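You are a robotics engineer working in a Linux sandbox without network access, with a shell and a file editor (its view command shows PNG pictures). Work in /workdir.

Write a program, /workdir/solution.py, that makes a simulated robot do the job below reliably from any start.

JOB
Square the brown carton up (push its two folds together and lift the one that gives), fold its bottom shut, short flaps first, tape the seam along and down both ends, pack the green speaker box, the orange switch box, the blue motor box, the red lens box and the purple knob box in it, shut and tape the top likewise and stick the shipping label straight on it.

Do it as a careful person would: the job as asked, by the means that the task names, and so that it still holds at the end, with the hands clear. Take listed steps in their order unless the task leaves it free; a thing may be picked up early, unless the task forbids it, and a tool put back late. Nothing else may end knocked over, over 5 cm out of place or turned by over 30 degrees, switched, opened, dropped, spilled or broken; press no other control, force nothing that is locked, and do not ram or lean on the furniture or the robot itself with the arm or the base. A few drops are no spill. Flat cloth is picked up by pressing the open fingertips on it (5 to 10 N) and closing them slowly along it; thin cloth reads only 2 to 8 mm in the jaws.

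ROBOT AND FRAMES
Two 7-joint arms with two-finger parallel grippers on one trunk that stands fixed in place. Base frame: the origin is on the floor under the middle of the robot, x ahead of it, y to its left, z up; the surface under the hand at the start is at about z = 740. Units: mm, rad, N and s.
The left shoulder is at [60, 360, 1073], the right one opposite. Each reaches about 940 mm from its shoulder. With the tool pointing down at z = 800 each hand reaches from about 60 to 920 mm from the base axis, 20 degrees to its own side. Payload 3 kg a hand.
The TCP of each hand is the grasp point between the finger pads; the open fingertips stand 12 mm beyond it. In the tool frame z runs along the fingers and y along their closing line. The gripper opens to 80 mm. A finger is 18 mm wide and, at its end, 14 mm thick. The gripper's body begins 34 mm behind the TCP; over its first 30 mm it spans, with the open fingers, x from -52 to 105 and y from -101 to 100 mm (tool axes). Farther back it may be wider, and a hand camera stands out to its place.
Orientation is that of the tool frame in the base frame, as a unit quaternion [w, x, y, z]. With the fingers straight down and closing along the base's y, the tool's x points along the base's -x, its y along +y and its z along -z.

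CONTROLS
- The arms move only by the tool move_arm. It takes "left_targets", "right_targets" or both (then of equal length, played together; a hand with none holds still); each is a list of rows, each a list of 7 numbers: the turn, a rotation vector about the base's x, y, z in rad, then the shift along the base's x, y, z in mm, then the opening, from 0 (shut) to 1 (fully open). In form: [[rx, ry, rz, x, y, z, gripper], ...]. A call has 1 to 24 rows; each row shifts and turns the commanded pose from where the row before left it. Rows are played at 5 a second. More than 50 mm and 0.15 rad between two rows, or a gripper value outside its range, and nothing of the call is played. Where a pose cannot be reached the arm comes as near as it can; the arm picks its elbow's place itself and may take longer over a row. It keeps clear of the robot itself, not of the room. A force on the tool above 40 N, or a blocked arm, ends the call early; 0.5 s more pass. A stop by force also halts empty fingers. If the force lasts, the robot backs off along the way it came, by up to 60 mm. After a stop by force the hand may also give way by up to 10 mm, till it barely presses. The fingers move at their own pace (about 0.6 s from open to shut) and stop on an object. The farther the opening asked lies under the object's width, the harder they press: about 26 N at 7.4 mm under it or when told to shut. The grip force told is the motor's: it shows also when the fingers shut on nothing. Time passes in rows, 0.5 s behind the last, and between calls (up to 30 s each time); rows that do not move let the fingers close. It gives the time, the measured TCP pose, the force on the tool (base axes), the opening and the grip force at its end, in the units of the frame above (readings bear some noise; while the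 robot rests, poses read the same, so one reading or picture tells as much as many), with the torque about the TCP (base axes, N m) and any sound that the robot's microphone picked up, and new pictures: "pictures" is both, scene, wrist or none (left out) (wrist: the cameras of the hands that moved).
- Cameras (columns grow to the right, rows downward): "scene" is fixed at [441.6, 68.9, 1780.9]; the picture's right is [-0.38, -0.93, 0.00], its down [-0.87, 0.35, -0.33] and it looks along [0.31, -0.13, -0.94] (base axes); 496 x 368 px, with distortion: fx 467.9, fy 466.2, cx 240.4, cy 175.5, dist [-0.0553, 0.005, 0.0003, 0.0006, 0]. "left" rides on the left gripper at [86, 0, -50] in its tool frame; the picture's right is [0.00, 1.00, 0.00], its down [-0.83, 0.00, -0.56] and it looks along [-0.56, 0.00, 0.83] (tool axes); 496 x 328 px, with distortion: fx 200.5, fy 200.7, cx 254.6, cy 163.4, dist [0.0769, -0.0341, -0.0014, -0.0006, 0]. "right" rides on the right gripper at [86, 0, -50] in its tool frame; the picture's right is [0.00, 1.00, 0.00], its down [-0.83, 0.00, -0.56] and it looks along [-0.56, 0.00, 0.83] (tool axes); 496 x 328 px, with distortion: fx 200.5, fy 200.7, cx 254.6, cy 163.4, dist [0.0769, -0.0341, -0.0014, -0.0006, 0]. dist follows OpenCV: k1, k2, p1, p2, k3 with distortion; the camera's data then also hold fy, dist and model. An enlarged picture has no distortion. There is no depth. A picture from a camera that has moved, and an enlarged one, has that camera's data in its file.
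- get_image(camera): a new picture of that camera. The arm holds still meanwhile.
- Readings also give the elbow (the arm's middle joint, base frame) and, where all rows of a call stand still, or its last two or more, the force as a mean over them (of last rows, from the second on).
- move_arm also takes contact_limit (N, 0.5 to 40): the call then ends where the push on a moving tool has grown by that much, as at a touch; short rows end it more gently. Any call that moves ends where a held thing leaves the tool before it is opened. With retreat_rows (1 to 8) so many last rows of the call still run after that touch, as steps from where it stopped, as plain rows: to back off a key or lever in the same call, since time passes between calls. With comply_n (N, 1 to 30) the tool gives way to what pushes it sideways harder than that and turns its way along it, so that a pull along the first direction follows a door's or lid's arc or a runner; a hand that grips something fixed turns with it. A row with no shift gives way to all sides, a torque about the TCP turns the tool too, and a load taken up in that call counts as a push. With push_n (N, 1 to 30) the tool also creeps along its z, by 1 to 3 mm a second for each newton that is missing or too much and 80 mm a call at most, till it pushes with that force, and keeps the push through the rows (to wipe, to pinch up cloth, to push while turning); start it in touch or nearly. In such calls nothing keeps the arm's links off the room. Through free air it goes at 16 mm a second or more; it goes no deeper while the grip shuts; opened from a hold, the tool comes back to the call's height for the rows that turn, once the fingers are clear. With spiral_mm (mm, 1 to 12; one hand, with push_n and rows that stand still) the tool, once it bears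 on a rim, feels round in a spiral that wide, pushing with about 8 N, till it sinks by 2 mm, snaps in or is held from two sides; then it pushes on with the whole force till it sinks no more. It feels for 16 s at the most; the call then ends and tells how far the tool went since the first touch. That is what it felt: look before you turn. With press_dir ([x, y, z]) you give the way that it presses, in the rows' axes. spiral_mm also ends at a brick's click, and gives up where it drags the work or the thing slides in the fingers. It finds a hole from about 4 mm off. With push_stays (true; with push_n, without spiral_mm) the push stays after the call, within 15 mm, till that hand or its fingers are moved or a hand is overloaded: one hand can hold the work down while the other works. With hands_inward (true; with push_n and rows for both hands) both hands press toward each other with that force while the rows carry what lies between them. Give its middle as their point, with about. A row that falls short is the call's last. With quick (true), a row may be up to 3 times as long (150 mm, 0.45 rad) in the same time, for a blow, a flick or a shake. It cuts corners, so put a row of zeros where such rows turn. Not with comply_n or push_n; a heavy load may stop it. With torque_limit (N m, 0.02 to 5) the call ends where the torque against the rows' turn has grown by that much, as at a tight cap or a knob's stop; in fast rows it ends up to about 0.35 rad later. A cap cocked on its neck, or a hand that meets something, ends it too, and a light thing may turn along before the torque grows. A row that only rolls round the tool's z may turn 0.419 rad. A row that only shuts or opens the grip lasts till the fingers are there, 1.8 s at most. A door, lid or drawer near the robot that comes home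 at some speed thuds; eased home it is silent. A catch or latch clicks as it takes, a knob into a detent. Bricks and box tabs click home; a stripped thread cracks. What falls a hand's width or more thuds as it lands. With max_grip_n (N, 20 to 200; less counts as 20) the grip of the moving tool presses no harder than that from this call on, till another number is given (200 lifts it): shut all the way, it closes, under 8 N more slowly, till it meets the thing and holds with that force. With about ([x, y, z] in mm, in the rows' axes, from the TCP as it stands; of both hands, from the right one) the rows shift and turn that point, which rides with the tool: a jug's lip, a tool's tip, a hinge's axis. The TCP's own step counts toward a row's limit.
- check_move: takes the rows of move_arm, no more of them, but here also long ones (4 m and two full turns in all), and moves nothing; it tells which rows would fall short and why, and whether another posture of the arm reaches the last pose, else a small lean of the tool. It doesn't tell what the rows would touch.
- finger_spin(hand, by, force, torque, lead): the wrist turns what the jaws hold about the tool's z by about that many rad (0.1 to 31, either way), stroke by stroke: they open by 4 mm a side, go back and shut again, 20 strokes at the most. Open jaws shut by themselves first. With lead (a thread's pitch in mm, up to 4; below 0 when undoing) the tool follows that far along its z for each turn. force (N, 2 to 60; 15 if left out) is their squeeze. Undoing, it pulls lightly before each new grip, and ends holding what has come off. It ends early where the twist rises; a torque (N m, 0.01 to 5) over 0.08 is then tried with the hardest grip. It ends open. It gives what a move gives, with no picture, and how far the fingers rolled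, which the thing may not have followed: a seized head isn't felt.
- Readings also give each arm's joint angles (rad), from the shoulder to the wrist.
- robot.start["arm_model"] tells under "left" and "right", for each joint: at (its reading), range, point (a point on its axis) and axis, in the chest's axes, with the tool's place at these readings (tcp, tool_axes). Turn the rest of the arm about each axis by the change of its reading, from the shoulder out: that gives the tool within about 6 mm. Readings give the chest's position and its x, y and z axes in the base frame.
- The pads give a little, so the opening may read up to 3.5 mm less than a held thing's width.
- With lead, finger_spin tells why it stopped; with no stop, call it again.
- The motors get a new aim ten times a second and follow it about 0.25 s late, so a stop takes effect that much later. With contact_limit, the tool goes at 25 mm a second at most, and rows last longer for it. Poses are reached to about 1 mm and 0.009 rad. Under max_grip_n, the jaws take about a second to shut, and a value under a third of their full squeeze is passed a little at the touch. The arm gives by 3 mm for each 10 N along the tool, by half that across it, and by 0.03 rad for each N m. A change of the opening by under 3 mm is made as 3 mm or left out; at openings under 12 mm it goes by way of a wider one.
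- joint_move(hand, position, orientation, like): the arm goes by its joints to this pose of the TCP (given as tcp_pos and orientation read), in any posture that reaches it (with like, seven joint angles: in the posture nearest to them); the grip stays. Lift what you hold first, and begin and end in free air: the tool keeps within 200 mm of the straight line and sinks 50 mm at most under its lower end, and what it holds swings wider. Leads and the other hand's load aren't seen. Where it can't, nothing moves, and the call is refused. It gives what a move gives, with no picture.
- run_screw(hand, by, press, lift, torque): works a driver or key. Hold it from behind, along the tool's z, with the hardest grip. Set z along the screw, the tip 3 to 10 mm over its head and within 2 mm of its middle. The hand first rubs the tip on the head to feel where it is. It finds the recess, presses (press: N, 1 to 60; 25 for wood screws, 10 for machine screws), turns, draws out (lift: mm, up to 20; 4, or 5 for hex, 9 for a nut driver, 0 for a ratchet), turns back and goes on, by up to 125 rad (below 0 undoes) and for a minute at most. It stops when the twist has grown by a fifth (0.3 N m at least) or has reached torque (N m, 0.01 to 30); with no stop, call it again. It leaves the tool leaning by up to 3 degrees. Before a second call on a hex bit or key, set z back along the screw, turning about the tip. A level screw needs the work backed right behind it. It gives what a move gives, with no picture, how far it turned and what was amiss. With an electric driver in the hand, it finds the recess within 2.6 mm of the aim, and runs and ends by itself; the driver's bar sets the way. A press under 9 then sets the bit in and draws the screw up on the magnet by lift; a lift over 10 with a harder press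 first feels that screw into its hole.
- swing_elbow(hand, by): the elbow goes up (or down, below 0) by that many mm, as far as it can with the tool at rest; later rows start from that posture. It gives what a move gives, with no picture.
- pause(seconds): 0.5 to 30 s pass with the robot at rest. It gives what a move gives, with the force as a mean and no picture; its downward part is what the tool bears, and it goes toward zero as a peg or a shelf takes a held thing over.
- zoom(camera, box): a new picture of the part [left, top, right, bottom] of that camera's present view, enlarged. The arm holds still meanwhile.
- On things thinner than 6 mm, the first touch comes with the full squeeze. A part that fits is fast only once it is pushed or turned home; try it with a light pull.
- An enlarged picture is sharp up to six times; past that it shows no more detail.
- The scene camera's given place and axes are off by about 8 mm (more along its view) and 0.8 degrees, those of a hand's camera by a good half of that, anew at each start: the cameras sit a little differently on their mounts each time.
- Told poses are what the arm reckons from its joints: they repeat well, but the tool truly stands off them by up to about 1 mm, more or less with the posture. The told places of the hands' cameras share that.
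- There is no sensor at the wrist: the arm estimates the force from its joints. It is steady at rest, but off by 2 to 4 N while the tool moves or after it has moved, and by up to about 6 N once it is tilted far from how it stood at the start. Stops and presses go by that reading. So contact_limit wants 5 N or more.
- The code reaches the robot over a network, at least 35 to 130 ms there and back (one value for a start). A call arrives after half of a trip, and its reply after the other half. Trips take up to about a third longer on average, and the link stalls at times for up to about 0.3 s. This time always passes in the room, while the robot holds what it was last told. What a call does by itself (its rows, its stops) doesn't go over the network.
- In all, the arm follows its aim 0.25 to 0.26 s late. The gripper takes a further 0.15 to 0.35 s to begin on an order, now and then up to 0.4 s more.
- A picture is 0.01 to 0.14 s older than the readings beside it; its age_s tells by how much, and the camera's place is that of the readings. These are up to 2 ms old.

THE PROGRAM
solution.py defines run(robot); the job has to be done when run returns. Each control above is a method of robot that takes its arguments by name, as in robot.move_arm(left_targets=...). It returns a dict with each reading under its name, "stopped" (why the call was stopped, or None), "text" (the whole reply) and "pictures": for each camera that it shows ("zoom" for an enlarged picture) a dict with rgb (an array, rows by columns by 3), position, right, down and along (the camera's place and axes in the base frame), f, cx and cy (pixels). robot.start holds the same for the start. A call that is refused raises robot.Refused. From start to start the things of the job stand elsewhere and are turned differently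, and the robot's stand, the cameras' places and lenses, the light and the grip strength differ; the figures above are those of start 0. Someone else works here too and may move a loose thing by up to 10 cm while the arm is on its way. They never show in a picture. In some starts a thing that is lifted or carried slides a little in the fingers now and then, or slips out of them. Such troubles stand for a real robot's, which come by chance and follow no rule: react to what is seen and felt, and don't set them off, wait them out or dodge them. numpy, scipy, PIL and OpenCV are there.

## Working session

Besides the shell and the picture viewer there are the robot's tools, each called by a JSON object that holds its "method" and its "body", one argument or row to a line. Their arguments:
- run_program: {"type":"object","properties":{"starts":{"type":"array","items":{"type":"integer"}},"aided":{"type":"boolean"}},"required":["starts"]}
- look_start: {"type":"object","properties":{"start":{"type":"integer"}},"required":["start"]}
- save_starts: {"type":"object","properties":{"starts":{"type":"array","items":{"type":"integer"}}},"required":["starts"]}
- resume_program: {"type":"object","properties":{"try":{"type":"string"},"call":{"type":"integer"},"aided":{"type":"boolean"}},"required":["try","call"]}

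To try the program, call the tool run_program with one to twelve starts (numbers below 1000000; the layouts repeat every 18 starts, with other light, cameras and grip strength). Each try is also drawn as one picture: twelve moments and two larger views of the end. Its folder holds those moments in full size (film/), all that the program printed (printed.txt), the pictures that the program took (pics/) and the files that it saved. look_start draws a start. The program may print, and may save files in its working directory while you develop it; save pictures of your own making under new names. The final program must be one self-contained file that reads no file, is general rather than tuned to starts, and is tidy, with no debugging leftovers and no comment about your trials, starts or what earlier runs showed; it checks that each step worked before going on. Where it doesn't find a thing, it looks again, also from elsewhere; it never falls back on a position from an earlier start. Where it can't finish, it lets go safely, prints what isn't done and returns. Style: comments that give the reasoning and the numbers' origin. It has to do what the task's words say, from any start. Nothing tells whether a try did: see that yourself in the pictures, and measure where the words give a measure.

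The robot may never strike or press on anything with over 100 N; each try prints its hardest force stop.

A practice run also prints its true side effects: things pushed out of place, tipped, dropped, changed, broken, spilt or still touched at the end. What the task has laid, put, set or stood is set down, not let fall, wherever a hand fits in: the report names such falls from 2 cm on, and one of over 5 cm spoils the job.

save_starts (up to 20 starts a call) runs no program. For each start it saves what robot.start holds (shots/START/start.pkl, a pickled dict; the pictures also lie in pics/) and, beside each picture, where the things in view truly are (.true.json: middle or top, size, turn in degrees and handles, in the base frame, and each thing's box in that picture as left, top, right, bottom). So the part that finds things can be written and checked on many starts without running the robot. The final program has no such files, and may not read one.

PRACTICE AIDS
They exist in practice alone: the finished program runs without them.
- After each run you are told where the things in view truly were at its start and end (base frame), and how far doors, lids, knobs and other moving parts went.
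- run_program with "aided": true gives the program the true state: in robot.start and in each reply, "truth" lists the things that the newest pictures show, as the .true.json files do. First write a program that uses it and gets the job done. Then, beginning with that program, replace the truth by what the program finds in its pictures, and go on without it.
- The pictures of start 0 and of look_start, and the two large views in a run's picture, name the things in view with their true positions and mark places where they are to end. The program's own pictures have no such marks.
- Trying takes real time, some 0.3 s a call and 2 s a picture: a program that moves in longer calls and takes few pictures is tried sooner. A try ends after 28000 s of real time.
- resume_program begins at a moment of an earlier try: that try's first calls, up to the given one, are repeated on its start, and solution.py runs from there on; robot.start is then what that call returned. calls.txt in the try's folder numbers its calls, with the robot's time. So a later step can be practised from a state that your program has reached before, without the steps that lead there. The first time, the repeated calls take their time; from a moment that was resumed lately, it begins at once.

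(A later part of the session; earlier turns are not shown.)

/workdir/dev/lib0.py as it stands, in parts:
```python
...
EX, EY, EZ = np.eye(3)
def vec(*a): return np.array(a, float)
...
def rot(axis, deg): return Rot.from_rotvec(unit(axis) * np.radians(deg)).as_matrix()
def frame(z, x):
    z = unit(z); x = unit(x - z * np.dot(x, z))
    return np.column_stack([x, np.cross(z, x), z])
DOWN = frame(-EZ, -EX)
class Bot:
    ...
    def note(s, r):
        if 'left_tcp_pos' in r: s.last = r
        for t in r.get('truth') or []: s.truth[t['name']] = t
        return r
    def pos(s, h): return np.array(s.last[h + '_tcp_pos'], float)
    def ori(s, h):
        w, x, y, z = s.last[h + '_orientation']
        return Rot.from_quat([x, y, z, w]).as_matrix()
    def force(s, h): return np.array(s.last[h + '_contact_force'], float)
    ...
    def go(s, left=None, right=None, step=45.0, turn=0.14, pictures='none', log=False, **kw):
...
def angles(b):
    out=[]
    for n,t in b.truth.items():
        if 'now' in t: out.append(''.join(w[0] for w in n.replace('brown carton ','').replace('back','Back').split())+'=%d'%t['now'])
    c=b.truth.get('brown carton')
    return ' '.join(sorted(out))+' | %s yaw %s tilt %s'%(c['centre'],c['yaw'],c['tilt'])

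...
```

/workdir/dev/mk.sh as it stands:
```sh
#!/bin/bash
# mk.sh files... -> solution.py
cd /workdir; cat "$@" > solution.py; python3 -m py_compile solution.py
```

{"method": "resume_program", "body": {
  "try": "017_start12",
  "call": 22,
  "aided": true
}}

```text
start 12: the program ran to its end; ended at 97 s after 27 calls; force stops 4, the hardest at 65 N; side effects: none; picture: runs/018_start12/film.png
truly, at the start (base frame, mm): brown carton middle [700.0, 65.0, 742.0], turned -90.0 degrees; green speaker box middle [649.0, 310.0, 757.0], turned -117.0 degrees; brown carton inside top [655.0, 65.0, 818.0], turned -90.0 degrees; orange switch box middle [640.0, 418.0, 757.0], turned 77.0 degrees; blue motor box middle [837.0, 366.0, 757.0], turned 125.0 degrees; red lens box middle [758.0, 228.0, 757.0], turned -175.0 degrees; purple knob box middle [539.0, 319.0, 757.0], turned 87.0 degrees; shipping label middle [870.0, -245.0, 815.0], turned -90.0 degrees; brown carton back bottom flap middle [611.0, -85.0, 751.0], turned to 0.0 degrees (shut 90.0, open 0.0); brown carton back wall middle [700.0, -85.0, 751.0], turned to 178.0 degrees (shut 90.0, open 0.0); brown carton back top flap middle [789.0, -85.0, 751.0], turned to 0.0 degrees (shut 90.0, open 0.0); brown carton front bottom flap middle [611.0, 65.0, 742.0], turned to 0.0 degrees (shut 90.0, open 0.0); brown carton left bottom flap middle [615.0, 100.0, 748.0], turned to 0.0 degrees (shut 90.0, open 0.0); brown carton left wall middle [700.0, 100.0, 748.0], turned to 2.0 degrees (shut 90.0, open 0.0); brown carton front top flap middle [789.0, 65.0, 742.0], turned to 0.0 degrees (shut 90.0, open 0.0); brown carton left top flap middle [785.0, 100.0, 748.0], turned to 0.0 degrees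 (shut 90.0, open 0.0)
truly, at the end (base frame, mm): brown carton middle [713.0, -49.0, 742.0], turned -89.0 degrees; green speaker box middle [649.0, 310.0, 757.0], turned -117.0 degrees; brown carton inside top [668.0, -49.0, 818.0], turned -89.0 degrees; orange switch box middle [640.0, 418.0, 757.0], turned 77.0 degrees; blue motor box middle [837.0, 366.0, 757.0], turned 125.0 degrees; red lens box middle [778.0, 223.0, 757.0], turned -166.0 degrees; purple knob box middle [539.0, 319.0, 757.0], turned 87.0 degrees; shipping label middle [870.0, -245.0, 815.0], turned -90.0 degrees; brown carton right wall middle [714.0, -160.0, 819.0], turned to 90.5 degrees (shut 90.0, open 0.0); brown carton right bottom flap middle [629.0, -161.0, 819.0], turned to -0.0 degrees (shut 90.0, open 0.0); brown carton right top flap middle [799.0, -159.0, 819.0], turned to -0.0 degrees (shut 90.0, open 0.0); brown carton back wall middle [713.0, -47.0, 895.0], turned to 89.5 degrees (shut 90.0, open 0.0); brown carton back bottom flap middle [624.0, -48.0, 895.0], turned to 0.0 degrees (shut 90.0, open 0.0); brown carton back top flap middle [801.0, -46.0, 895.0], turned to 0.0 degrees (shut 90.0, open 0.0); brown carton left wall middle [711.0, 64.0, 819.0], turned to 90.5 degrees (shut 90.0, open 0.0); brown carton left top flap middle [796.0, 65.0, 819.0], turned to -0.0 degrees (shut 90.0, open 0.0)
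truly, parts that move: brown carton back bottom flap turns from 90 (shut) to 0 (open) degrees: 0 at the start, 0 to 0 on the way, 0 at the end; brown carton back wall turns from 90 (shut) to 0 (open) degrees: 178 at the start, 45 to 178 on the way, 89.5 at the end; brown carton back top flap turns from 90 (shut) to 0 (open) degrees: 0 at the start, 0 to 0 on the way, 0 at the end; brown carton front bottom flap turns from 90 (shut) to 0 (open) degrees: 0 at the start, 0 to 0.7 on the way, 0.7 at the end; brown carton left bottom flap turns from 90 (shut) to 0 (open) degrees: 0 at the start, 0 to 0 on the way, -0 at the end; brown carton left wall turns from 90 (shut) to 0 (open) degrees: 2 at the start, 2 to 135 on the way, 90.5 at the end; brown carton front top flap turns from 90 (shut) to 0 (open) degrees: 0 at the start, 0 to 0.7 on the way, 0.6 at the end; brown carton left top flap turns from 90 (shut) to 0 (open) degrees: 0 at the start, 0 to 0 on the way, -0 at the end
.3  3.1] Bbf=0 Btf=0 Bw=45 fbf=0 ftf=0 ltf=0 lw=90 rbf=0 rtf=0 rw=135 | [704.0, -64.0, 742.0] yaw -91.0 tilt 0 stopped in row 11 (right hand): the force on the tool passed its limit at 56 N (the readings are from after the stop); the commanded pose is now the measured one
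135 [ 0.9  0.  -0.3] Bbf=0 Btf=0 Bw=47 fbf=0 ftf=0 ltf=0 lw=90 rbf=0 rtf=0 rw=132 | [704.0, -64.0, 742.0] yaw -91.0 tilt 0 None
120 [ 1.7  1.6 -0.5] Bbf=0 Btf=0 Bw=63 fbf=0 ftf=0 ltf=0 lw=90 rbf=0 rtf=0 rw=116 | [705.0, -64.0, 742.0] yaw -90.0 tilt 0 None
105 [ 1.3  1.  -1.1] Bbf=0 Btf=0 Bw=79 fbf=0 ftf=0 ltf=0 lw=90 rbf=0 rtf=0 rw=100 | [705.0, -64.0, 742.0] yaw -90.0 tilt 0 None
90 [ 0.7  0.4 -1.3] Bbf=0 Btf=0 Bw=92 fbf=0 ftf=0 ltf=0 lw=88 rbf=0 rtf=0 rw=88 | [705.0, -64.0, 742.0] yaw -90.0 tilt 0 None
75 [0.1 0.6 0.3] Bbf=0 Btf=0 Bw=92 fbf=0 ftf=0 ltf=0 lw=87 rbf=0 rtf=0 rw=87 | [705.0, -64.0, 742.0] yaw -90.0 tilt 0 None
off [ 0.8 -0.8 -1.3] Bbf=0 Btf=0 Bw=92 fbf=0 ftf=0 ltf=0 lw=87 rbf=0 rtf=0 rw=87 | [705.0, -64.0, 742.0] yaw -90.0 tilt 0 None
10 s [ 1.  -0.8 -1.2] Bbf=0 Btf=0 Bw=92 fbf=0 ftf=0 ltf=0 lw=87 rbf=0 rtf=0 rw=87 | [705.0, -64.0, 742.0] yaw -90.0 tilt 0 None
160 [ 2.7 -0.2  5.1] Bbf=0 Btf=0 Bw=45 fbf=0 ftf=0 ltf=0 lw=87 rbf=0 rtf=0 rw=135 | [711.0, -52.0, 742.0] yaw -89.0 tilt 0 stopped in row 12 (right hand): the force on the tool passed its limit at 65 N (the readings are from after the stop); the commanded pose is now the measured one
145 [ 0.8 -1.3  8.8] Bbf=0 Btf=0 Bw=45 fbf=0 ftf=0 ltf=0 lw=87 rbf=0 rtf=0 rw=135 | [713.0, -49.0, 742.0] yaw -89.0 tilt 0 stopped in row 2 (right hand): the force on the tool passed its limit at 45 N (the readings are from after the stop); the commanded pose is now the measured one
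130 [ 2.  -0.9 -0.3] Bbf=0 Btf=0 Bw=57 fbf=0 ftf=0 ltf=0 lw=87 rbf=0 rtf=0 rw=122 | [713.0, -49.0, 742.0] yaw -89.0 tilt 0 None
115 [ 1.2 -0.9  0.1] Bbf=0 Btf=0 Bw=74 fbf=0 ftf=0 ltf=0 lw=87 rbf=0 rtf=0 rw=105 | [713.0, -49.0, 742.0] yaw -89.0 tilt 0 None
100 [ 1.3  2.8 -1. ] Bbf=0 Btf=0 Bw=89 fbf=0 ftf=0 ltf=0 lw=91 rbf=0 rtf=0 rw=91 | [713.0, -49.0, 742.0] yaw -89.0 tilt 0 None
85 [ 1.   3.  -1.5] Bbf=0 Btf=0 Bw=89 fbf=0 ftf=0 ltf=0 lw=90 rbf=0 rtf=0 rw=90 | [713.0, -49.0, 742.0] yaw -89.0 tilt 0 None
off [1.5 1.4 0.5] Bbf=0 Btf=0 Bw=89 fbf=0 ftf=0 lbf=0 ltf=0 lw=90 rbf=0 rtf=0 rw=90 | [713.0, -49.0, 742.0] yaw -89.0 tilt 0 None
10 s [1.5 1.4 0.4] Bbf=0 Btf=0 Bw=89 fbf=0 ftf=0 lbf=0 ltf=0 lw=90 rbf=0 rtf=0 rw=90 | [713.0, -49.0, 742.0] yaw -89.0 tilt 0 None
```

```bash
cd /workdir
tail -3 runs/018_start12/calls.txt; cat > dev/e11.py <<'E'
def run(robot):
    b=Bot(robot)
    b.go(right=[(b.pos('right')+vec(0,-30,60),None),(vec(600,-380,1100),DOWN)],pictures='scene')
    t=b.truth['brown carton']; c=vec(*t['centre'][:2],740); u=rot(EZ,t['yaw'])@EX; w=np.cross(EZ,u)
    def show(tag):
        print(tag,b.pos('left'),b.force('left'),b.last['left_grip_width'],b.last['left_finger_force'],angles(b),b.last['stopped'])
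    G=c-w*113+EZ*155.3
    R=frame(w,-u)
    print(b.ori('left'))
    b.go(left=[(G-w*60+EZ*100,rot(u,-45)@R,0.5),(G-w*50,R),(G,R)]); show('at')
    print(b.last['left_joint angles'])
    b.go(left=[(G,R,0.0)]*4); show('shut')
    way=[]
    for a in range(10,91,10):
        r=np.radians(a); z=max(240*np.sin(r)+155*np.cos(r),286*(a>57))+25
        way.append((vec(G[0]+a*1.5,G[1]+a*0.5,740+z),rot(u,-a)@R))
    b.go(left=way[:3],pictures='scene'); show('30')
    b.go(left=way[3:],pictures='scene'); show('90')
    p,R=way[-1]
    b.go(left=[(vec(p[0],p[1],740+255),R)]); show('low')
    b.go(left=[(vec(p[0],p[1],740+240),R)],step=5); show('down')
    b.go(left=[(None,R,0.3)]*4); show('open')
    b.go(left=[(vec(p[0],p[1],740+320),R),(vec(600,300,1100),DOWN)],pictures='scene'); show('off')
    for n,t in b.truth.items():
        if 'carton' in n: print(n,t.get('centre'),t.get('pivot'),t.get('axis'),t.get('now'))
E
dev/mk.sh dev/lib0.py dev/e11.py
```

```text
47 84.6 s move_arm
48 95.2 s pause
49 96.5 s move_arm
```

{"method": "resume_program", "body": {
  "try": "018_start12",
  "call": 48,
  "aided": true
}}

```text
start 12: the program ran to its end; ended at 115 s after 9 calls; force stops 3, the hardest at 65 N; side effects: none; picture: runs/019_start12/film.png
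truly, at the start (base frame, mm): brown carton middle [700.0, 65.0, 742.0], turned -90.0 degrees; green speaker box middle [649.0, 310.0, 757.0], turned -117.0 degrees; brown carton inside top [655.0, 65.0, 818.0], turned -90.0 degrees; orange switch box middle [640.0, 418.0, 757.0], turned 77.0 degrees; blue motor box middle [837.0, 366.0, 757.0], turned 125.0 degrees; red lens box middle [758.0, 228.0, 757.0], turned -175.0 degrees; purple knob box middle [539.0, 319.0, 757.0], turned 87.0 degrees; shipping label middle [870.0, -245.0, 815.0], turned -90.0 degrees; brown carton back bottom flap middle [611.0, -85.0, 751.0], turned to 0.0 degrees (shut 90.0, open 0.0); brown carton back wall middle [700.0, -85.0, 751.0], turned to 178.0 degrees (shut 90.0, open 0.0); brown carton back top flap middle [789.0, -85.0, 751.0], turned to 0.0 degrees (shut 90.0, open 0.0); brown carton front bottom flap middle [611.0, 65.0, 742.0], turned to 0.0 degrees (shut 90.0, open 0.0); brown carton left bottom flap middle [615.0, 100.0, 748.0], turned to 0.0 degrees (shut 90.0, open 0.0); brown carton left wall middle [700.0, 100.0, 748.0], turned to 2.0 degrees (shut 90.0, open 0.0); brown carton front top flap middle [789.0, 65.0, 742.0], turned to 0.0 degrees (shut 90.0, open 0.0); brown carton left top flap middle [785.0, 100.0, 748.0], turned to 0.0 degrees (shut 90.0, open 0.0)
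truly, at the end (base frame, mm): brown carton middle [584.0, 2.0, 866.0], turned -89.0 degrees; brown carton inside top [660.0, 4.0, 911.0], turned -89.0 degrees; orange switch box middle [640.0, 418.0, 757.0], turned 77.0 degrees; blue motor box middle [837.0, 366.0, 757.0], turned 125.0 degrees; purple knob box middle [539.0, 319.0, 757.0], turned 87.0 degrees; shipping label middle [870.0, -245.0, 815.0], turned -90.0 degrees; brown carton left bottom flap middle [658.0, 112.0, 951.0], turned to -0.0 degrees (shut 90.0, open 0.0); brown carton left wall middle [658.0, 112.0, 866.0], turned to 87.2 degrees (shut 90.0, open 0.0); brown carton right bottom flap middle [662.0, -112.0, 951.0], turned to -0.0 degrees (shut 90.0, open 0.0); brown carton front bottom flap middle [584.0, 2.0, 955.0], turned to 0.7 degrees (shut 90.0, open 0.0); red tape gun middle [674.0, -406.0, 769.0], turned 10.0 degrees; brown carton right wall middle [663.0, -112.0, 866.0], turned to 87.2 degrees (shut 90.0, open 0.0); brown carton back bottom flap middle [737.0, -2.0, 955.0], turned to -0.4 degrees (shut 90.0, open 0.0); brown carton left top flap middle [658.0, 112.0, 782.0], turned to -0.0 degrees (shut 90.0, open 0.0); brown carton back wall middle [737.0, -2.0, 866.0], turned to 92.8 degrees (shut 90.0, open 0.0); brown carton right top flap middle [662.0, -112.0, 782.0], turned to -0.0 degrees (shut 90.0, open 0.0)
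truly, parts that move: brown carton back bottom flap turns from 90 (shut) to 0 (open) degrees: 0 at the start, -2.5 to 0.9 on the way, -0.4 at the end; brown carton back wall turns from 90 (shut) to 0 (open) degrees: 178 at the start, 45 to 178 on the way, 92.8 at the end; brown carton back top flap turns from 90 (shut) to 0 (open) degrees: 0 at the start, 0 to 0.2 on the way, 0.2 at the end; brown carton front bottom flap turns from 90 (shut) to 0 (open) degrees: 0 at the start, 0 to 0.7 on the way, 0.7 at the end; brown carton left bottom flap turns from 90 (shut) to 0 (open) degrees: 0 at the start, 0 to 0 on the way, -0 at the end; brown carton left wall turns from 90 (shut) to 0 (open) degrees: 2 at the start, 2 to 135 on the way, 87.2 at the end; brown carton front top flap turns from 90 (shut) to 0 (open) degrees: 0 at the start, 0 to 0 on the way, 0 at the end; brown carton left top flap turns from 90 (shut) to 0 (open) degrees: 0 at the start, 0 to 0 on the way, -0 at the end
[[-0.   1.  -0. ]
 [ 0.7 -0.  -0.7]
 [-0.7 -0.  -0.7]]
at [600.4 -52.1 895. ] [0.3 0.8 4.2] 40.2 0.1 Bbf=0 Btf=0 Bw=89 fbf=0 lbf=0 ltf=0 lw=90 rbf=0 rtf=0 rw=90 | [713.0, -49.0, 742.0] yaw -89.0 tilt 0 None
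[0.763, 0.641, 0.098, 2.021, -2.244, 1.304, 1.162]
shut [600.2 -52.  894.7] [0.3 0.6 4.4] 3.1 20.8 Bbf=0 Btf=0 Bw=89 fbf=0 lbf=0 ltf=0 lw=90 rbf=0 rtf=0 rw=90 | [712.0, -49.0, 742.0] yaw -89.0 tilt 0 None
30 [ 645.6  -36.4 1018.7] [1.2 0.4 1.8] 3.1 20.7 Bbf=0 Btf=0 Bw=91 fbf=0 lbf=0 ltf=0 lw=88 rbf=0 rtf=0 rw=88 | [663.0, -30.0, 831.0] yaw -89.0 tilt 31 None
90 [ 735.1   -6.6 1050.4] [1.1 0.9 0.2] 3.1 21.5 Bbf=-2 Btf=0 Bw=92 fbf=0 lbf=0 ltf=0 lw=87 rbf=0 rtf=0 rw=87 | [585.0, 1.0, 930.0] yaw -89.0 tilt 87 None
low [735.7  -7.1 994. ] [ 0.6  0.7 -0.2] 3.1 20.6 Bbf=-2 Btf=0 Bw=92 fbf=0 lbf=0 ltf=0 lw=87 rbf=0 rtf=0 rw=87 | [586.0, 2.0, 874.0] yaw -89.0 tilt 87 None
down [735.2  -6.1 979.1] [0.7 0.8 1.7] 3.1 21.4 Bbf=0 Btf=0 Bw=92 fbf=0 lbf=0 ltf=0 lw=87 rbf=0 rtf=0 rw=87 | [582.0, 2.0, 866.0] yaw -89.0 tilt 90 None
open [735.1  -6.3 979.4] [0.9 0.5 2.3] 24.2 0.0 Bbf=0 Btf=0 Bw=92 fbf=0 lbf=0 ltf=0 lw=87 rbf=0 rtf=0 rw=87 | [584.0, 2.0, 866.0] yaw -89.0 tilt 90 None
off [ 599.3  299.9 1099.2] [0.6 1.2 2.5] 24.2 0.1 Bbf=0 Btf=0 Bw=92 fbf=0 lbf=0 ltf=0 lw=87 rbf=0 rtf=0 rw=87 | [584.0, 2.0, 866.0] yaw -89.0 tilt 90 None
brown carton [584.0, 2.0, 866.0] None None None
brown carton right wall [663.0, -112.0, 866.0] [587.0, -108.0, 866.0] [0.0, 0.0, 1.0] 87.2
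brown carton right bottom flap [662.0, -112.0, 951.0] [662.0, -112.0, 913.0] [-1.0, 0.03, 0.0] -0.0
brown carton right top flap [662.0, -112.0, 782.0] [662.0, -112.0, 820.0] [1.0, -0.03, 0.0] -0.0
brown carton back wall [737.0, -2.0, 866.0] [737.0, -112.0, 866.0] [0.0, 0.0, 1.0] 92.8
brown carton back bottom flap [737.0, -2.0, 955.0] [737.0, -2.0, 917.0] [0.02, -1.0, 0.0] -0.4
brown carton back top flap [737.0, -2.0, 778.0] [737.0, -2.0, 816.0] [-0.02, 1.0, 0.0] 0.2
brown carton left wall [658.0, 112.0, 866.0] [733.0, 108.0, 866.0] [0.0, 0.0, 1.0] 87.2
brown carton left top flap [658.0, 112.0, 782.0] [658.0, 112.0, 820.0] [-1.0, 0.03, 0.0] -0.0
brown carton left bottom flap [658.0, 112.0, 951.0] [658.0, 112.0, 913.0] [1.0, -0.03, 0.0] -0.0
brown carton front bottom flap [584.0, 2.0, 955.0] [584.0, 2.0, 917.0] [-0.02, 1.0, 0.0] 0.7
brown carton inside None None None None
```

```bash
cd /workdir; tail -1 runs/019_start12/calls.txt; cat > dev/e12.py <<'E'
def run(robot):
    b=Bot(robot)
    b.note(robot.get_image(camera='scene'))
    c=vec(660,0,913)
    def show(tag):
        print(tag,b.force('left'),b.force('right'),angles(b),b.last['stopped'])
    def pose(s,a,r=60,tilt=15):
        # s=+1 left
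        R=frame(-s*EY*np.cos(np.radians(tilt))-EZ*np.sin(np.radians(tilt)),EZ)
        q=np.radians(a); e=-s*EY*np.sin(q)+EZ*np.cos(q); n=s*EY*np.cos(q)+EZ*np.sin(q)
        P=c+s*EY*110-s*EX*2+e*r+n*(3.5+4)
        return P-R@vec(-5,0,8),R
    def both(As,pic='none',**k):
        b.go(left=[pose(1,a,**k) for a in As],right=[pose(-1,a,**k) for a in As],pictures=pic)
    l,r=pose(1,-30),pose(-1,-30)
    b.go(left=[(l[0]+vec(0,100,100),l[1],0.0)],right=[(r[0]+vec(0,-100,100),r[1],0.0)])
    both([-30,-5,-5,-5],'scene'); show('start')
    for top in (10,20,35,50):
        both(list(np.arange(0,top+1,5))+[top]*3); show(top)
        both(list(np.arange(top,-6,-5))+[-5]*3); show('back')
E
dev/mk.sh dev/lib0.py dev/e12.py
```

```text
57 115.4 s move_arm
```

{"method": "resume_program", "body": {
  "try": "019_start12",
  "call": 57,
  "aided": true
}}

```text
start 12: the program ran to its end; ended at 142 s after 11 calls; force stops 0; side effects: none; picture: runs/020_start12/film.png
truly, at the start (base frame, mm): brown carton middle [700.0, 65.0, 742.0], turned -90.0 degrees; green speaker box middle [649.0, 310.0, 757.0], turned -117.0 degrees; brown carton inside top [655.0, 65.0, 818.0], turned -90.0 degrees; orange switch box middle [640.0, 418.0, 757.0], turned 77.0 degrees; blue motor box middle [837.0, 366.0, 757.0], turned 125.0 degrees; red lens box middle [758.0, 228.0, 757.0], turned -175.0 degrees; purple knob box middle [539.0, 319.0, 757.0], turned 87.0 degrees; shipping label middle [870.0, -245.0, 815.0], turned -90.0 degrees; brown carton back bottom flap middle [611.0, -85.0, 751.0], turned to 0.0 degrees (shut 90.0, open 0.0); brown carton back wall middle [700.0, -85.0, 751.0], turned to 178.0 degrees (shut 90.0, open 0.0); brown carton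 back top flap middle [789.0, -85.0, 751.0], turned to 0.0 degrees (shut 90.0, open 0.0); brown carton front bottom flap middle [611.0, 65.0, 742.0], turned to 0.0 degrees (shut 90.0, open 0.0); brown carton left bottom flap middle [615.0, 100.0, 748.0], turned to 0.0 degrees (shut 90.0, open 0.0); brown carton left wall middle [700.0, 100.0, 748.0], turned to 2.0 degrees (shut 90.0, open 0.0); brown carton front top flap middle [789.0, 65.0, 742.0], turned to 0.0 degrees (shut 90.0, open 0.0); brown carton left top flap middle [785.0, 100.0, 748.0], turned to 0.0 degrees (shut 90.0, open 0.0)
truly, at the end (base frame, mm): brown carton middle [584.0, 2.0, 866.0], turned -89.0 degrees; brown carton inside top [660.0, 4.0, 911.0], turned -89.0 degrees; orange switch box middle [640.0, 418.0, 757.0], turned 77.0 degrees; blue motor box middle [837.0, 366.0, 757.0], turned 125.0 degrees; shipping label middle [870.0, -245.0, 815.0], turned -90.0 degrees; brown carton left bottom flap middle [659.0, 100.0, 949.0], turned to 22.4 degrees (shut 90.0, open 0.0); brown carton right bottom flap middle [662.0, -94.0, 948.0], turned to 23.0 degrees (shut 90.0, open 0.0); brown carton right wall middle [662.0, -109.0, 866.0], turned to 89.1 degrees (shut 90.0, open 0.0); brown carton left wall middle [659.0, 114.0, 866.0], turned to 89.1 degrees (shut 90.0, open 0.0); brown carton front bottom flap middle [584.0, 2.0, 955.0], turned to 0.7 degrees (shut 90.0, open 0.0); brown carton back bottom flap middle [737.0, 3.0, 955.0], turned to -0.3 degrees (shut 90.0, open 0.0); brown carton back wall middle [737.0, 3.0, 866.0], turned to 90.9 degrees (shut 90.0, open 0.0); brown carton right top flap middle [662.0, -109.0, 782.0], turned to -0.0 degrees (shut 90.0, open 0.0); brown carton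 left top flap middle [659.0, 114.0, 782.0], turned to -0.0 degrees (shut 90.0, open 0.0); brown carton front top flap middle [585.0, 2.0, 778.0], turned to 1.4 degrees (shut 90.0, open 0.0); brown carton back top flap middle [737.0, 3.0, 778.0], turned to 0.8 degrees (shut 90.0, open 0.0)
truly, parts that move: brown carton back bottom flap turns from 90 (shut) to 0 (open) degrees: 0 at the start, -2.5 to 0.9 on the way, -0.3 at the end; brown carton back wall turns from 90 (shut) to 0 (open) degrees: 178 at the start, 89.5 to 178 on the way, 90.9 at the end; brown carton back top flap turns from 90 (shut) to 0 (open) degrees: 0 at the start, 0 to 0.9 on the way, 0.8 at the end; brown carton front bottom flap turns from 90 (shut) to 0 (open) degrees: 0 at the start, 0 to 0.7 on the way, 0.7 at the end; brown carton left bottom flap turns from 90 (shut) to 0 (open) degrees: 0 at the start, 0 to 46.9 on the way, 22.4 at the end; brown carton left wall turns from 90 (shut) to 0 (open) degrees: 2 at the start, 2 to 90.5 on the way, 89.1 at the end; brown carton front top flap turns from 90 (shut) to 0 (open) degrees: 0 at the start, 0 to 1.5 on the way, 1.4 at the end; brown carton left top flap turns from 90 (shut) to 0 (open) degrees: 0 at the start, 0 to 0 on the way, -0 at the end
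start [-1.  -1.6  4.4] [ 0.2 -0.8 -1.8] Bbf=0 Btf=0 Bw=92 fbf=0 ftf=1 lbf=0 ltf=0 lw=87 rbf=0 rtf=0 rw=87 | [584.0, 2.0, 866.0] yaw -89.0 tilt 90 None
10 [-0.4  2.7  2.8] [ 1.2 -5.5 -2.4] Bbf=0 Btf=0 Bw=91 fbf=0 ftf=1 lbf=11 ltf=0 lw=88 rbf=11 rtf=0 rw=88 | [583.0, 2.0, 868.0] yaw -89.0 tilt 90 None
back [-2.1 -0.4  4. ] [ 0.1  0.4 -1.7] Bbf=0 Btf=0 Bw=91 fbf=0 ftf=1 lbf=1 ltf=0 lw=88 rbf=1 rtf=0 rw=88 | [583.0, 1.0, 866.0] yaw -89.0 tilt 90 None
20 [-1.4  3.4  3.5] [ 1.8 -5.7 -3. ] Bbf=0 Btf=0 Bw=91 fbf=0 ftf=1 lbf=21 ltf=0 lw=88 rbf=18 rtf=0 rw=88 | [583.0, 3.0, 869.0] yaw -89.0 tilt 90 None
back [-1.8 -1.2  3.3] [ 0.6 -0.3 -2.1] Bbf=0 Btf=0 Bw=91 fbf=0 ftf=1 lbf=7 ltf=0 lw=88 rbf=5 rtf=0 rw=88 | [583.0, 2.0, 866.0] yaw -89.0 tilt 90 None
35 [-2.3  4.7  4.9] [ 1.8 -5.4 -0.8] Bbf=0 Btf=0 Bw=91 fbf=0 ftf=1 lbf=38 ltf=0 lw=88 rbf=33 rtf=0 rw=88 | [584.0, 3.0, 867.0] yaw -89.0 tilt 90 None
back [-0.3 -2.3  2.4] [ 0.8  1.3 -2.8] Bbf=0 Btf=0 Bw=91 fbf=0 ftf=1 lbf=16 ltf=0 lw=88 rbf=14 rtf=0 rw=88 | [583.0, 4.0, 866.0] yaw -89.0 tilt 90 None
50 [-3.6  9.5 12.2] [ 1.  -4.5 -1.5] Bbf=0 Btf=0 Bw=90 fbf=0 ftf=1 lbf=46 ltf=0 lw=89 rbf=49 rtf=0 rw=89 | [585.0, 3.0, 866.0] yaw -89.0 tilt 90 None
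back [-1.  -1.9  3.3] [ 1.   2.3 -1.3] Bbf=0 Btf=0 Bw=90 fbf=0 ftf=1 lbf=22 ltf=0 lw=89 rbf=23 rtf=0 rw=89 | [584.0, 2.0, 866.0] yaw -89.0 tilt 90 None
```

```bash
cd /workdir; tail -1 runs/020_start12/calls.txt; cat > dev/e13.py <<'E'
def run(robot):
    b=Bot(robot)
    b.note(robot.get_image(camera='scene'))
    c=vec(661,2,913)
    def show(tag):
        print(tag,b.force('left'),b.force('right'),angles(b),b.last['stopped'])
    def pose(s,a,r=41):
        R=DOWN
        q=np.radians(a); e=-s*EY*np.sin(q)+EZ*np.cos(q); n=s*EY*np.cos(q)+EZ*np.sin(q)
        if a<=90: P=c+s*EY*110+e*r+n*3.5+s*EY*54
        else: P=c+s*EY*110+e*(r-14)+n*3.5+s*EY*40
        return P+EZ*12,R,1.0
    def both(As,pic='none',**k):
        b.go(left=[pose(1,a,**k) for a in As],right=[pose(-1,a,**k) for a in As],pictures=pic)
    l,r=pose(1,-30),pose(-1,-30)
    b.go(left=[(b.pos('left')+vec(0,60,60),None),(l[0]+vec(0,60,60),l[1],1.0)],right=[(b.pos('right')+vec(0,-60,60),None),(r[0]+vec(0,-60,60),r[1],1.0)])
    both([-10,-5,-5,-5],'scene'); show('start')
    for top in (90,112,135):
        both(list(np.arange(10,top,10))+[top]*5,'scene'); show(top)
        both(list(np.arange(top,10,-10))+[10]*3,'scene'); show('back')
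E
dev/mk.sh dev/lib0.py dev/e13.py
```

```text
68 141.7 s move_arm
```

{"method": "resume_program", "body": {
  "try": "020_start12",
  "call": 68,
  "aided": true
}}

```text
start 12: the program ran to its end; ended at 169 s after 9 calls; force stops 0; side effects: none; picture: runs/021_start12/film.png
truly, at the start (base frame, mm): brown carton middle [700.0, 65.0, 742.0], turned -90.0 degrees; green speaker box middle [649.0, 310.0, 757.0], turned -117.0 degrees; brown carton inside top [655.0, 65.0, 818.0], turned -90.0 degrees; orange switch box middle [640.0, 418.0, 757.0], turned 77.0 degrees; blue motor box middle [837.0, 366.0, 757.0], turned 125.0 degrees; red lens box middle [758.0, 228.0, 757.0], turned -175.0 degrees; purple knob box middle [539.0, 319.0, 757.0], turned 87.0 degrees; shipping label middle [870.0, -245.0, 815.0], turned -90.0 degrees; brown carton back bottom flap middle [611.0, -85.0, 751.0], turned to 0.0 degrees (shut 90.0, open 0.0); brown carton back wall middle [700.0, -85.0, 751.0], turned to 178.0 degrees (shut 90.0, open 0.0); brown carton back top flap middle [789.0, -85.0, 751.0], turned to 0.0 degrees (shut 90.0, open 0.0); brown carton front bottom flap middle [611.0, 65.0, 742.0], turned to 0.0 degrees (shut 90.0, open 0.0); brown carton left bottom flap middle [615.0, 100.0, 748.0], turned to 0.0 degrees (shut 90.0, open 0.0); brown carton left wall middle [700.0, 100.0, 748.0], turned to 2.0 degrees (shut 90.0, open 0.0); brown carton front top flap middle [789.0, 65.0, 742.0], turned to 0.0 degrees (shut 90.0, open 0.0); brown carton left top flap middle [785.0, 100.0, 748.0], turned to 0.0 degrees (shut 90.0, open 0.0)
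truly, at the end (base frame, mm): brown carton middle [584.0, 3.0, 866.0], turned -89.0 degrees; green speaker box middle [649.0, 310.0, 757.0], turned -117.0 degrees; brown carton inside top [660.0, 5.0, 911.0], turned -89.0 degrees; orange switch box middle [640.0, 418.0, 757.0], turned 77.0 degrees; blue motor box middle [837.0, 366.0, 757.0], turned 125.0 degrees; red lens box middle [778.0, 223.0, 757.0], turned -166.0 degrees; purple knob box middle [539.0, 319.0, 757.0], turned 87.0 degrees; shipping label middle [870.0, -245.0, 815.0], turned -90.0 degrees; brown carton right bottom flap middle [663.0, -75.0, 930.0], turned to 64.3 degrees (shut 90.0, open 0.0); brown carton right wall middle [663.0, -109.0, 866.0], turned to 88.5 degrees (shut 90.0, open 0.0); brown carton left wall middle [658.0, 114.0, 866.0], turned to 88.5 degrees (shut 90.0, open 0.0); brown carton back bottom flap middle [737.0, 2.0, 955.0], turned to -0.3 degrees (shut 90.0, open 0.0); brown carton front bottom flap middle [584.0, 3.0, 955.0], turned to 0.7 degrees (shut 90.0, open 0.0); brown carton right top flap middle [663.0, -109.0, 782.0], turned to -0.0 degrees (shut 90.0, open 0.0); brown carton left top flap middle [658.0, 114.0, 782.0], turned to -0.0 degrees (shut 90.0, open 0.0); brown carton back wall middle [737.0, 2.0, 866.0], turned to 91.5 degrees (shut 90.0, open 0.0)
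truly, parts that move: brown carton back bottom flap turns from 90 (shut) to 0 (open) degrees: 0 at the start, -0.4 to 0 on the way, -0.3 at the end; brown carton back wall turns from 90 (shut) to 0 (open) degrees: 178 at the start, 90.6 to 178 on the way, 91.5 at the end; brown carton back top flap turns from 90 (shut) to 0 (open) degrees: 0 at the start, 0 to 1.1 on the way, 0.9 at the end; brown carton front bottom flap turns from 90 (shut) to 0 (open) degrees: 0 at the start, 0 to 0.7 on the way, 0.7 at the end; brown carton left bottom flap turns from 90 (shut) to 0 (open) degrees: 0 at the start, 0 to 46.9 on the way, 22.4 at the end; brown carton left wall turns from 90 (shut) to 0 (open) degrees: 2 at the start, 2 to 89.4 on the way, 88.5 at the end; brown carton front top flap turns from 90 (shut) to 0 (open) degrees: 0 at the start, 0 to 1.4 on the way, 1.4 at the end; brown carton left top flap turns from 90 (shut) to 0 (open) degrees: 0 at the start, 0 to 0 on the way, -0 at the end
start [1.5 0.6 1.7] [ 1.3 -0.6 -0.9] Bbf=0 Btf=0 Bw=90 fbf=0 ftf=1 lbf=22 ltf=0 lw=89 rbf=23 rtf=0 rw=89 | [584.0, 2.0, 866.0] yaw -89.0 tilt 90 None
90 [-0.3  4.3  5.4] [ 3.3 -3.5  4.8] Bbf=0 Btf=0 Bw=91 fbf=0 ftf=1 lbf=22 ltf=0 lw=89 rbf=83 rtf=0 rw=89 | [584.0, 3.0, 866.0] yaw -89.0 tilt 90 None
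back [0.7 0.7 2.1] [ 2.2  1.3 -1.1] Bbf=0 Btf=1 Bw=91 fbf=0 ftf=1 lbf=22 ltf=0 lw=89 rbf=43 rtf=0 rw=88 | [584.0, 3.0, 866.0] yaw -89.0 tilt 90 None
112 [0.3 3.  8.6] [ 3.4 -1.1  6.8] Bbf=0 Btf=1 Bw=91 fbf=0 ftf=1 lbf=22 ltf=0 lw=88 rbf=99 rtf=0 rw=88 | [584.0, 3.0, 866.0] yaw -89.0 tilt 90 None
back [0.  0.  1.3] [1.2 1.7 0.3] Bbf=0 Btf=1 Bw=91 fbf=0 ftf=1 lbf=22 ltf=0 lw=88 rbf=52 rtf=0 rw=88 | [584.0, 3.0, 866.0] yaw -89.0 tilt 90 None
135 [ 0.1 -0.2  8.2] [2.2 3.1 5. ] Bbf=0 Btf=1 Bw=91 fbf=0 ftf=1 lbf=22 ltf=0 lw=88 rbf=121 rtf=0 rw=88 | [584.0, 3.0, 866.0] yaw -89.0 tilt 90 None
back [-1.2  0.2  1.6] [0.5 0.3 1.2] Bbf=0 Btf=0 Bw=91 fbf=0 ftf=1 lbf=22 ltf=0 lw=88 rbf=64 rtf=0 rw=88 | [584.0, 3.0, 866.0] yaw -89.0 tilt 90 None
```

```bash
cd /workdir; tail -1 runs/021_start12/calls.txt; cat > dev/e14.py <<'E'
def run(robot):
    b=Bot(robot)
    c=vec(660.5,2.5,917)
    def show(tag):
        print(tag,b.force('left'),b.force('right'),angles(b),b.last['stopped'])
    up=lambda h,d:(b.pos(h)+d,None)
    R=frame(-EZ,-EY)
    G=vec(737,2.5,980)
    b.go(left=[up('left',vec(0,0,100)),(G+EZ*60,R,0.3),(G,R)],right=[up('right',vec(0,0,100)),(vec(620,-330,1080),DOWN,0.0)])
    print(b.last['left_joint angles'])
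    b.go(left=[(G,R,0.0)]*4)
    way=[(G+EZ*20,R)]+[(c+rot(EZ,a)@(G-c)+EZ*20,rot(EZ,a)@R) for a in range(7,90,7)]+[(c+rot(EZ,89)@(G-c)+EZ*20,rot(EZ,89)@R)]
    b.go(left=way); p,R=way[-1]
    b.go(left=[(p-EZ*21,R)],step=5); b.go(left=[(None,R,0.3)]*3); b.go(left=[(p+EZ*40,R,0.3),(p+vec(0,150,60),R,0.0)],pictures='scene'); show('turned')
    print(b.last['left_joint angles'])
    for n,t in b.truth.items():
        if 'wall' in n: print(n,t.get('centre'),t.get('pivot'),t.get('axis'),t.get('now'))
E
dev/mk.sh dev/lib0.py dev/e14.py
```

```text
77 168.5 s move_arm
```

{"method": "resume_program", "body": {
  "try": "021_start12",
  "call": 77,
  "aided": true
}}

```text
start 12: the program ran to its end; ended at 183 s after 6 calls; force stops 0; side effects: none; picture: runs/022_start12/film.png
truly, at the start (base frame, mm): brown carton middle [700.0, 65.0, 742.0], turned -90.0 degrees; green speaker box middle [649.0, 310.0, 757.0], turned -117.0 degrees; brown carton inside top [655.0, 65.0, 818.0], turned -90.0 degrees; orange switch box middle [640.0, 418.0, 757.0], turned 77.0 degrees; blue motor box middle [837.0, 366.0, 757.0], turned 125.0 degrees; red lens box middle [758.0, 228.0, 757.0], turned -175.0 degrees; purple knob box middle [539.0, 319.0, 757.0], turned 87.0 degrees; shipping label middle [870.0, -245.0, 815.0], turned -90.0 degrees; brown carton back bottom flap middle [611.0, -85.0, 751.0], turned to 0.0 degrees (shut 90.0, open 0.0); brown carton back wall middle [700.0, -85.0, 751.0], turned to 178.0 degrees (shut 90.0, open 0.0); brown carton back top flap middle [789.0, -85.0, 751.0], turned to 0.0 degrees (shut 90.0, open 0.0); brown carton front bottom flap middle [611.0, 65.0, 742.0], turned to 0.0 degrees (shut 90.0, open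 0.0); brown carton left bottom flap middle [615.0, 100.0, 748.0], turned to 0.0 degrees (shut 90.0, open 0.0); brown carton left wall middle [700.0, 100.0, 748.0], turned to 2.0 degrees (shut 90.0, open 0.0); brown carton front top flap middle [789.0, 65.0, 742.0], turned to 0.0 degrees (shut 90.0, open 0.0); brown carton left top flap middle [785.0, 100.0, 748.0], turned to 0.0 degrees (shut 90.0, open 0.0)
truly, at the end (base frame, mm): brown carton middle [589.0, -28.0, 866.0], turned -60.0 degrees; green speaker box middle [649.0, 310.0, 757.0], turned -117.0 degrees; brown carton inside top [655.0, 11.0, 911.0], turned -60.0 degrees; orange switch box middle [640.0, 418.0, 757.0], turned 77.0 degrees; blue motor box middle [837.0, 366.0, 757.0], turned 125.0 degrees; red lens box middle [778.0, 223.0, 757.0], turned -166.0 degrees; purple knob box middle [539.0, 319.0, 757.0], turned 87.0 degrees; shipping label middle [870.0, -245.0, 815.0], turned -90.0 degrees; brown carton back bottom flap middle [725.0, 44.0, 955.0], turned to -0.1 degrees (shut 90.0, open 0.0); brown carton right bottom flap middle [697.0, -58.0, 930.0], turned to 64.1 degrees (shut 90.0, open 0.0); brown carton left bottom flap middle [616.0, 74.0, 930.0], turned to 64.2 degrees (shut 90.0, open 0.0); brown carton back wall middle [725.0, 44.0, 866.0], turned to 92.7 degrees (shut 90.0, open 0.0); brown carton front bottom flap middle [589.0, -28.0, 955.0], turned to 0.3 degrees (shut 90.0, open 0.0); brown carton right wall middle [714.0, -88.0, 866.0], turned to 87.3 degrees (shut 90.0, open 0.0); brown carton left wall middle [600.0, 105.0, 866.0], turned to 87.3 degrees (shut 90.0, open 0.0); brown carton back top flap middle [724.0, 44.0, 778.0], turned to 0.8 degrees (shut 90.0, open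 0.0)
truly, parts that move: brown carton back bottom flap turns from 90 (shut) to 0 (open) degrees: 0 at the start, -2.9 to 0 on the way, -0.1 at the end; brown carton back wall turns from 90 (shut) to 0 (open) degrees: 178 at the start, 90.9 to 178 on the way, 92.7 at the end; brown carton back top flap turns from 90 (shut) to 0 (open) degrees: 0 at the start, 0 to 1.5 on the way, 0.8 at the end; brown carton front bottom flap turns from 90 (shut) to 0 (open) degrees: 0 at the start, 0 to 0.7 on the way, 0.3 at the end; brown carton left bottom flap turns from 90 (shut) to 0 (open) degrees: 0 at the start, 0 to 120.7 on the way, 64.2 at the end; brown carton left wall turns from 90 (shut) to 0 (open) degrees: 2 at the start, 2 to 89.1 on the way, 87.3 at the end; brown carton front top flap turns from 90 (shut) to 0 (open) degrees: 0 at the start, 0 to 1.4 on the way, 1.4 at the end; brown carton left top flap turns from 90 (shut) to 0 (open) degrees: 0 at the start, 0 to 0 on the way, -0 at the end
[0.494, 0.819, -0.014, 1.068, 0.017, 1.253, 2.051]
turned [ 0.7  1.2 -0.4] [ 0.9 -1.6  0.9] Bbf=0 Btf=0 Bw=92 fbf=0 lbf=64 ltf=0 lw=87 rbf=64 rtf=0 rw=87 | [589.0, -28.0, 866.0] yaw -60.0 tilt 90 None
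[1.147, 1.44, -1.768, 1.159, 1.534, 1.803, 2.073]
brown carton right wall [714.0, -88.0, 866.0] [646.0, -122.0, 866.0] [0.0, 0.0, 1.0] 87.3
brown carton left wall [600.0, 105.0, 866.0] [668.0, 138.0, 866.0] [0.0, 0.0, 1.0] 87.3
brown carton back wall [725.0, 44.0, 866.0] [779.0, -52.0, 866.0] [0.0, 0.0, 1.0] 92.7
```

```bash
cd /workdir; python3 - <<'E'
s=open('dev/e14.py').read()
s=s.replace("R=frame(-EZ,-EY)","R=frame(-EZ,EY)")
s=s[:s.index("    for n,t in b.truth.items():")]
s+='''    t=b.truth['brown carton']; u=rot(EZ,t['yaw'])@EX; v=np.cross(EZ,u); c=vec(*t['centre'][:2],917)+v*76.75
    print(c,u,v)
    def pose(s,a,r=55):
        tilt=np.radians(35 if s>0 else 45)
        R=frame(-s*v*np.sin(tilt)-EZ*np.cos(tilt),v)
        q=np.radians(a); e=-s*v*np.sin(q)+EZ*np.cos(q); n=s*v*np.cos(q)+EZ*np.sin(q)
        P=c+s*v*75+e*r+n*(7.5+5*abs(R[:,0]@n))
        return P-R@vec(0,0,8),R,0.0
    def both(As,pic='none',**k):
        b.go(left=[pose(1,a,**k) for a in As],right=[pose(-1,a,**k) for a in As],pictures=pic)
    l,r=pose(1,-20),pose(-1,-20)
    b.go(left=[(l[0]+vec(0,60,60),l[1],0.0)],right=[(r[0]+vec(0,-60,60),r[1],0.0)])
    both([-20,-5,-5],'scene'); show('start')
    for a in (6,12,20,30,45,60,75,88):
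        both([a-4,a,a]); show(a)
        if b.last['stopped']: break
    b.note(robot.get_image(camera='scene')); show('end')
'''
open('dev/e14.py','w').write(s)
E
dev/mk.sh dev/lib0.py dev/e14.py
```

```text
(no output)
```

{"method": "resume_program", "body": {
  "try": "021_start12",
  "call": 77,
  "aided": true
}}

```text
start 12: the program ran to its end; ended at 193 s after 13 calls; force stops 1, the hardest at 43 N; side effects: wj carton back bottom is still touched; wj carton front bottom is still touched; picture: runs/023_start12/film.png
truly, at the start (base frame, mm): brown carton middle [700.0, 65.0, 742.0], turned -90.0 degrees; green speaker box middle [649.0, 310.0, 757.0], turned -117.0 degrees; brown carton inside top [655.0, 65.0, 818.0], turned -90.0 degrees; orange switch box middle [640.0, 418.0, 757.0], turned 77.0 degrees; blue motor box middle [837.0, 366.0, 757.0], turned 125.0 degrees; red lens box middle [758.0, 228.0, 757.0], turned -175.0 degrees; purple knob box middle [539.0, 319.0, 757.0], turned 87.0 degrees; shipping label middle [870.0, -245.0, 815.0], turned -90.0 degrees; brown carton back bottom flap middle [611.0, -85.0, 751.0], turned to 0.0 degrees (shut 90.0, open 0.0); brown carton back wall middle [700.0, -85.0, 751.0], turned to 178.0 degrees (shut 90.0, open 0.0); brown carton back top flap middle [789.0, -85.0, 751.0], turned to 0.0 degrees (shut 90.0, open 0.0); brown carton front bottom flap middle [611.0, 65.0, 742.0], turned to 0.0 degrees (shut 90.0, open 0.0); brown carton left bottom flap middle [615.0, 100.0, 748.0], turned to 0.0 degrees (shut 90.0, open 0.0); brown carton left wall middle [700.0, 100.0, 748.0], turned to 2.0 degrees (shut 90.0, open 0.0); brown carton front top flap middle [789.0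, 65.0, 742.0], turned to 0.0 degrees (shut 90.0, open 0.0); brown carton left top flap middle [785.0, 100.0, 748.0], turned to 0.0 degrees (shut 90.0, open 0.0)
truly, at the end (base frame, mm): brown carton middle [658.0, -77.0, 867.0], turned -3.0 degrees; green speaker box middle [649.0, 310.0, 757.0], turned -117.0 degrees; brown carton inside top [661.0, 0.0, 912.0], turned -3.0 degrees; orange switch box middle [640.0, 418.0, 757.0], turned 77.0 degrees; blue motor box middle [837.0, 366.0, 757.0], turned 125.0 degrees; red lens box middle [778.0, 223.0, 757.0], turned -166.0 degrees; purple knob box middle [539.0, 319.0, 757.0], turned 87.0 degrees; shipping label middle [870.0, -245.0, 815.0], turned -90.0 degrees; brown carton front bottom flap middle [658.0, -72.0, 956.0], turned to 6.1 degrees (shut 90.0, open 0.0); brown carton back bottom flap middle [665.0, 73.0, 955.0], turned to 6.1 degrees (shut 90.0, open 0.0); brown carton back wall middle [665.0, 77.0, 867.0], turned to 90.1 degrees (shut 90.0, open 0.0); brown carton left bottom flap middle [584.0, 4.0, 930.0], turned to 64.5 degrees (shut 90.0, open 0.0); brown carton right bottom flap middle [739.0, -3.0, 930.0], turned to 64.4 degrees (shut 90.0, open 0.0); brown carton left wall middle [550.0, 5.0, 867.0], turned to 89.9 degrees (shut 90.0, open 0.0); brown carton right wall middle [773.0, -5.0, 867.0], turned to 89.9 degrees (shut 90.0, open 0.0); brown carton front top flap middle [658.0, -76.0, 779.0], turned to 1.5 degrees (shut 90.0, open 0.0)
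truly, parts that move: brown carton back bottom flap turns from 90 (shut) to 0 (open) degrees: 0 at the start, -2.6 to 6.3 on the way, 6.1 at the end; brown carton back wall turns from 90 (shut) to 0 (open) degrees: 178 at the start, 90.1 to 178 on the way, 90.1 at the end; brown carton back top flap turns from 90 (shut) to 0 (open) degrees: 0 at the start, 0 to 1.5 on the way, 0.9 at the end; brown carton front bottom flap turns from 90 (shut) to 0 (open) degrees: 0 at the start, 0 to 6.3 on the way, 6.1 at the end; brown carton left bottom flap turns from 90 (shut) to 0 (open) degrees: 0 at the start, 0 to 64.5 on the way, 64.5 at the end; brown carton left wall turns from 90 (shut) to 0 (open) degrees: 2 at the start, 2 to 89.9 on the way, 89.9 at the end; brown carton front top flap turns from 90 (shut) to 0 (open) degrees: 0 at the start, 0 to 2.5 on the way, 1.5 at the end; brown carton left top flap turns from 90 (shut) to 0 (open) degrees: 0 at the start, 0 to 0 on the way, -0 at the end
[0.255, 0.857, 0.396, 1.061, -0.314, 1.278, -0.953]
turned [ 0.6  1.6 -0.3] [ 0.8 -1.6  1.4] Bbf=0 Btf=0 Bw=92 fbf=0 lbf=64 ltf=0 lw=87 rbf=64 rtf=0 rw=87 | [651.0, -75.0, 866.0] yaw -1.0 tilt 90 None
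[0.113, 0.218, 0.113, 1.812, -0.031, 1.119, 0.222]
[652.3   1.7 917. ] [ 1. -0.  0.] [ 0.  1. -0.]
start [-1.  -1.1  0.8] [ 0.3  1.5 -0.8] Bbf=0 Btf=0 Bw=92 fbf=0 ftf=2 lbf=64 ltf=0 lw=87 rbf=64 rtf=0 rw=87 | [651.0, -75.0, 866.0] yaw -1.0 tilt 90 None
6 [-1.7  4.7  0.8] [ 2.5 -5.5 -2.5] Bbf=6 Btf=0 Bw=90 fbf=6 ftf=1 lbf=64 ltf=0 lw=89 rbf=64 rtf=0 rw=89 | [651.0, -75.0, 867.0] yaw -3.0 tilt 89 None
12 [-1.5 16.1 -0.1] [  2.5 -15.7  -2.5] Bbf=6 Btf=0 Bw=90 fbf=6 ftf=1 lbf=64 ltf=0 lw=89 rbf=64 rtf=0 rw=89 | [654.0, -76.0, 868.0] yaw -3.0 tilt 90 None
20 [-2.4 29.9  0. ] [  2.9 -28.   -1.8] Bbf=6 Btf=0 Bw=90 fbf=6 ftf=1 lbf=64 ltf=0 lw=89 rbf=64 rtf=0 rw=89 | [656.0, -77.0, 868.0] yaw -3.0 tilt 90 None
30 [-1.4  3.6  0.3] [ 2.1 -1.9 -2.3] Bbf=6 Btf=1 Bw=90 fbf=6 ftf=1 lbf=64 ltf=0 lw=89 rbf=64 rtf=0 rw=89 | [658.0, -77.0, 867.0] yaw -1.0 tilt 90 stopped in row 3 (left hand): the force on the tool passed its limit at 43 N (the readings are from after the stop); the commanded pose is now the measured one
end [-1.4  3.6  0.3] [ 2.1 -1.9 -2.3] Bbf=6 Btf=0 Bw=90 fbf=6 ftf=1 lbf=64 ltf=0 lw=89 rbf=64 rtf=0 rw=89 | [658.0, -77.0, 867.0] yaw -2.0 tilt 90 stopped in row 3 (left hand): the force on the tool passed its limit at 43 N (the readings are from after the stop); the commanded pose is now the measured one
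```

```bash
cd /workdir
python3 - <<'E'
s=open('dev/e13.py').read()
s=s[:s.index("    l,r=pose(1,-30)")]
s+='''    for top in (150,165,178):
        both(list(np.arange(40,top-15,10))); 
        for a in (top-10,top-5,top):
            both([a,a],'scene' if a==top else 'none'); show(a)
        b.note(robot.pause(seconds=3)); show('dwell')
        both(list(np.arange(top,50,-10))+[50]*3,'scene'); show('back')
'''
open('dev/e15.py','w').write(s)
E
dev/mk.sh dev/lib0.py dev/e15.py
```

```text
(no output)
```

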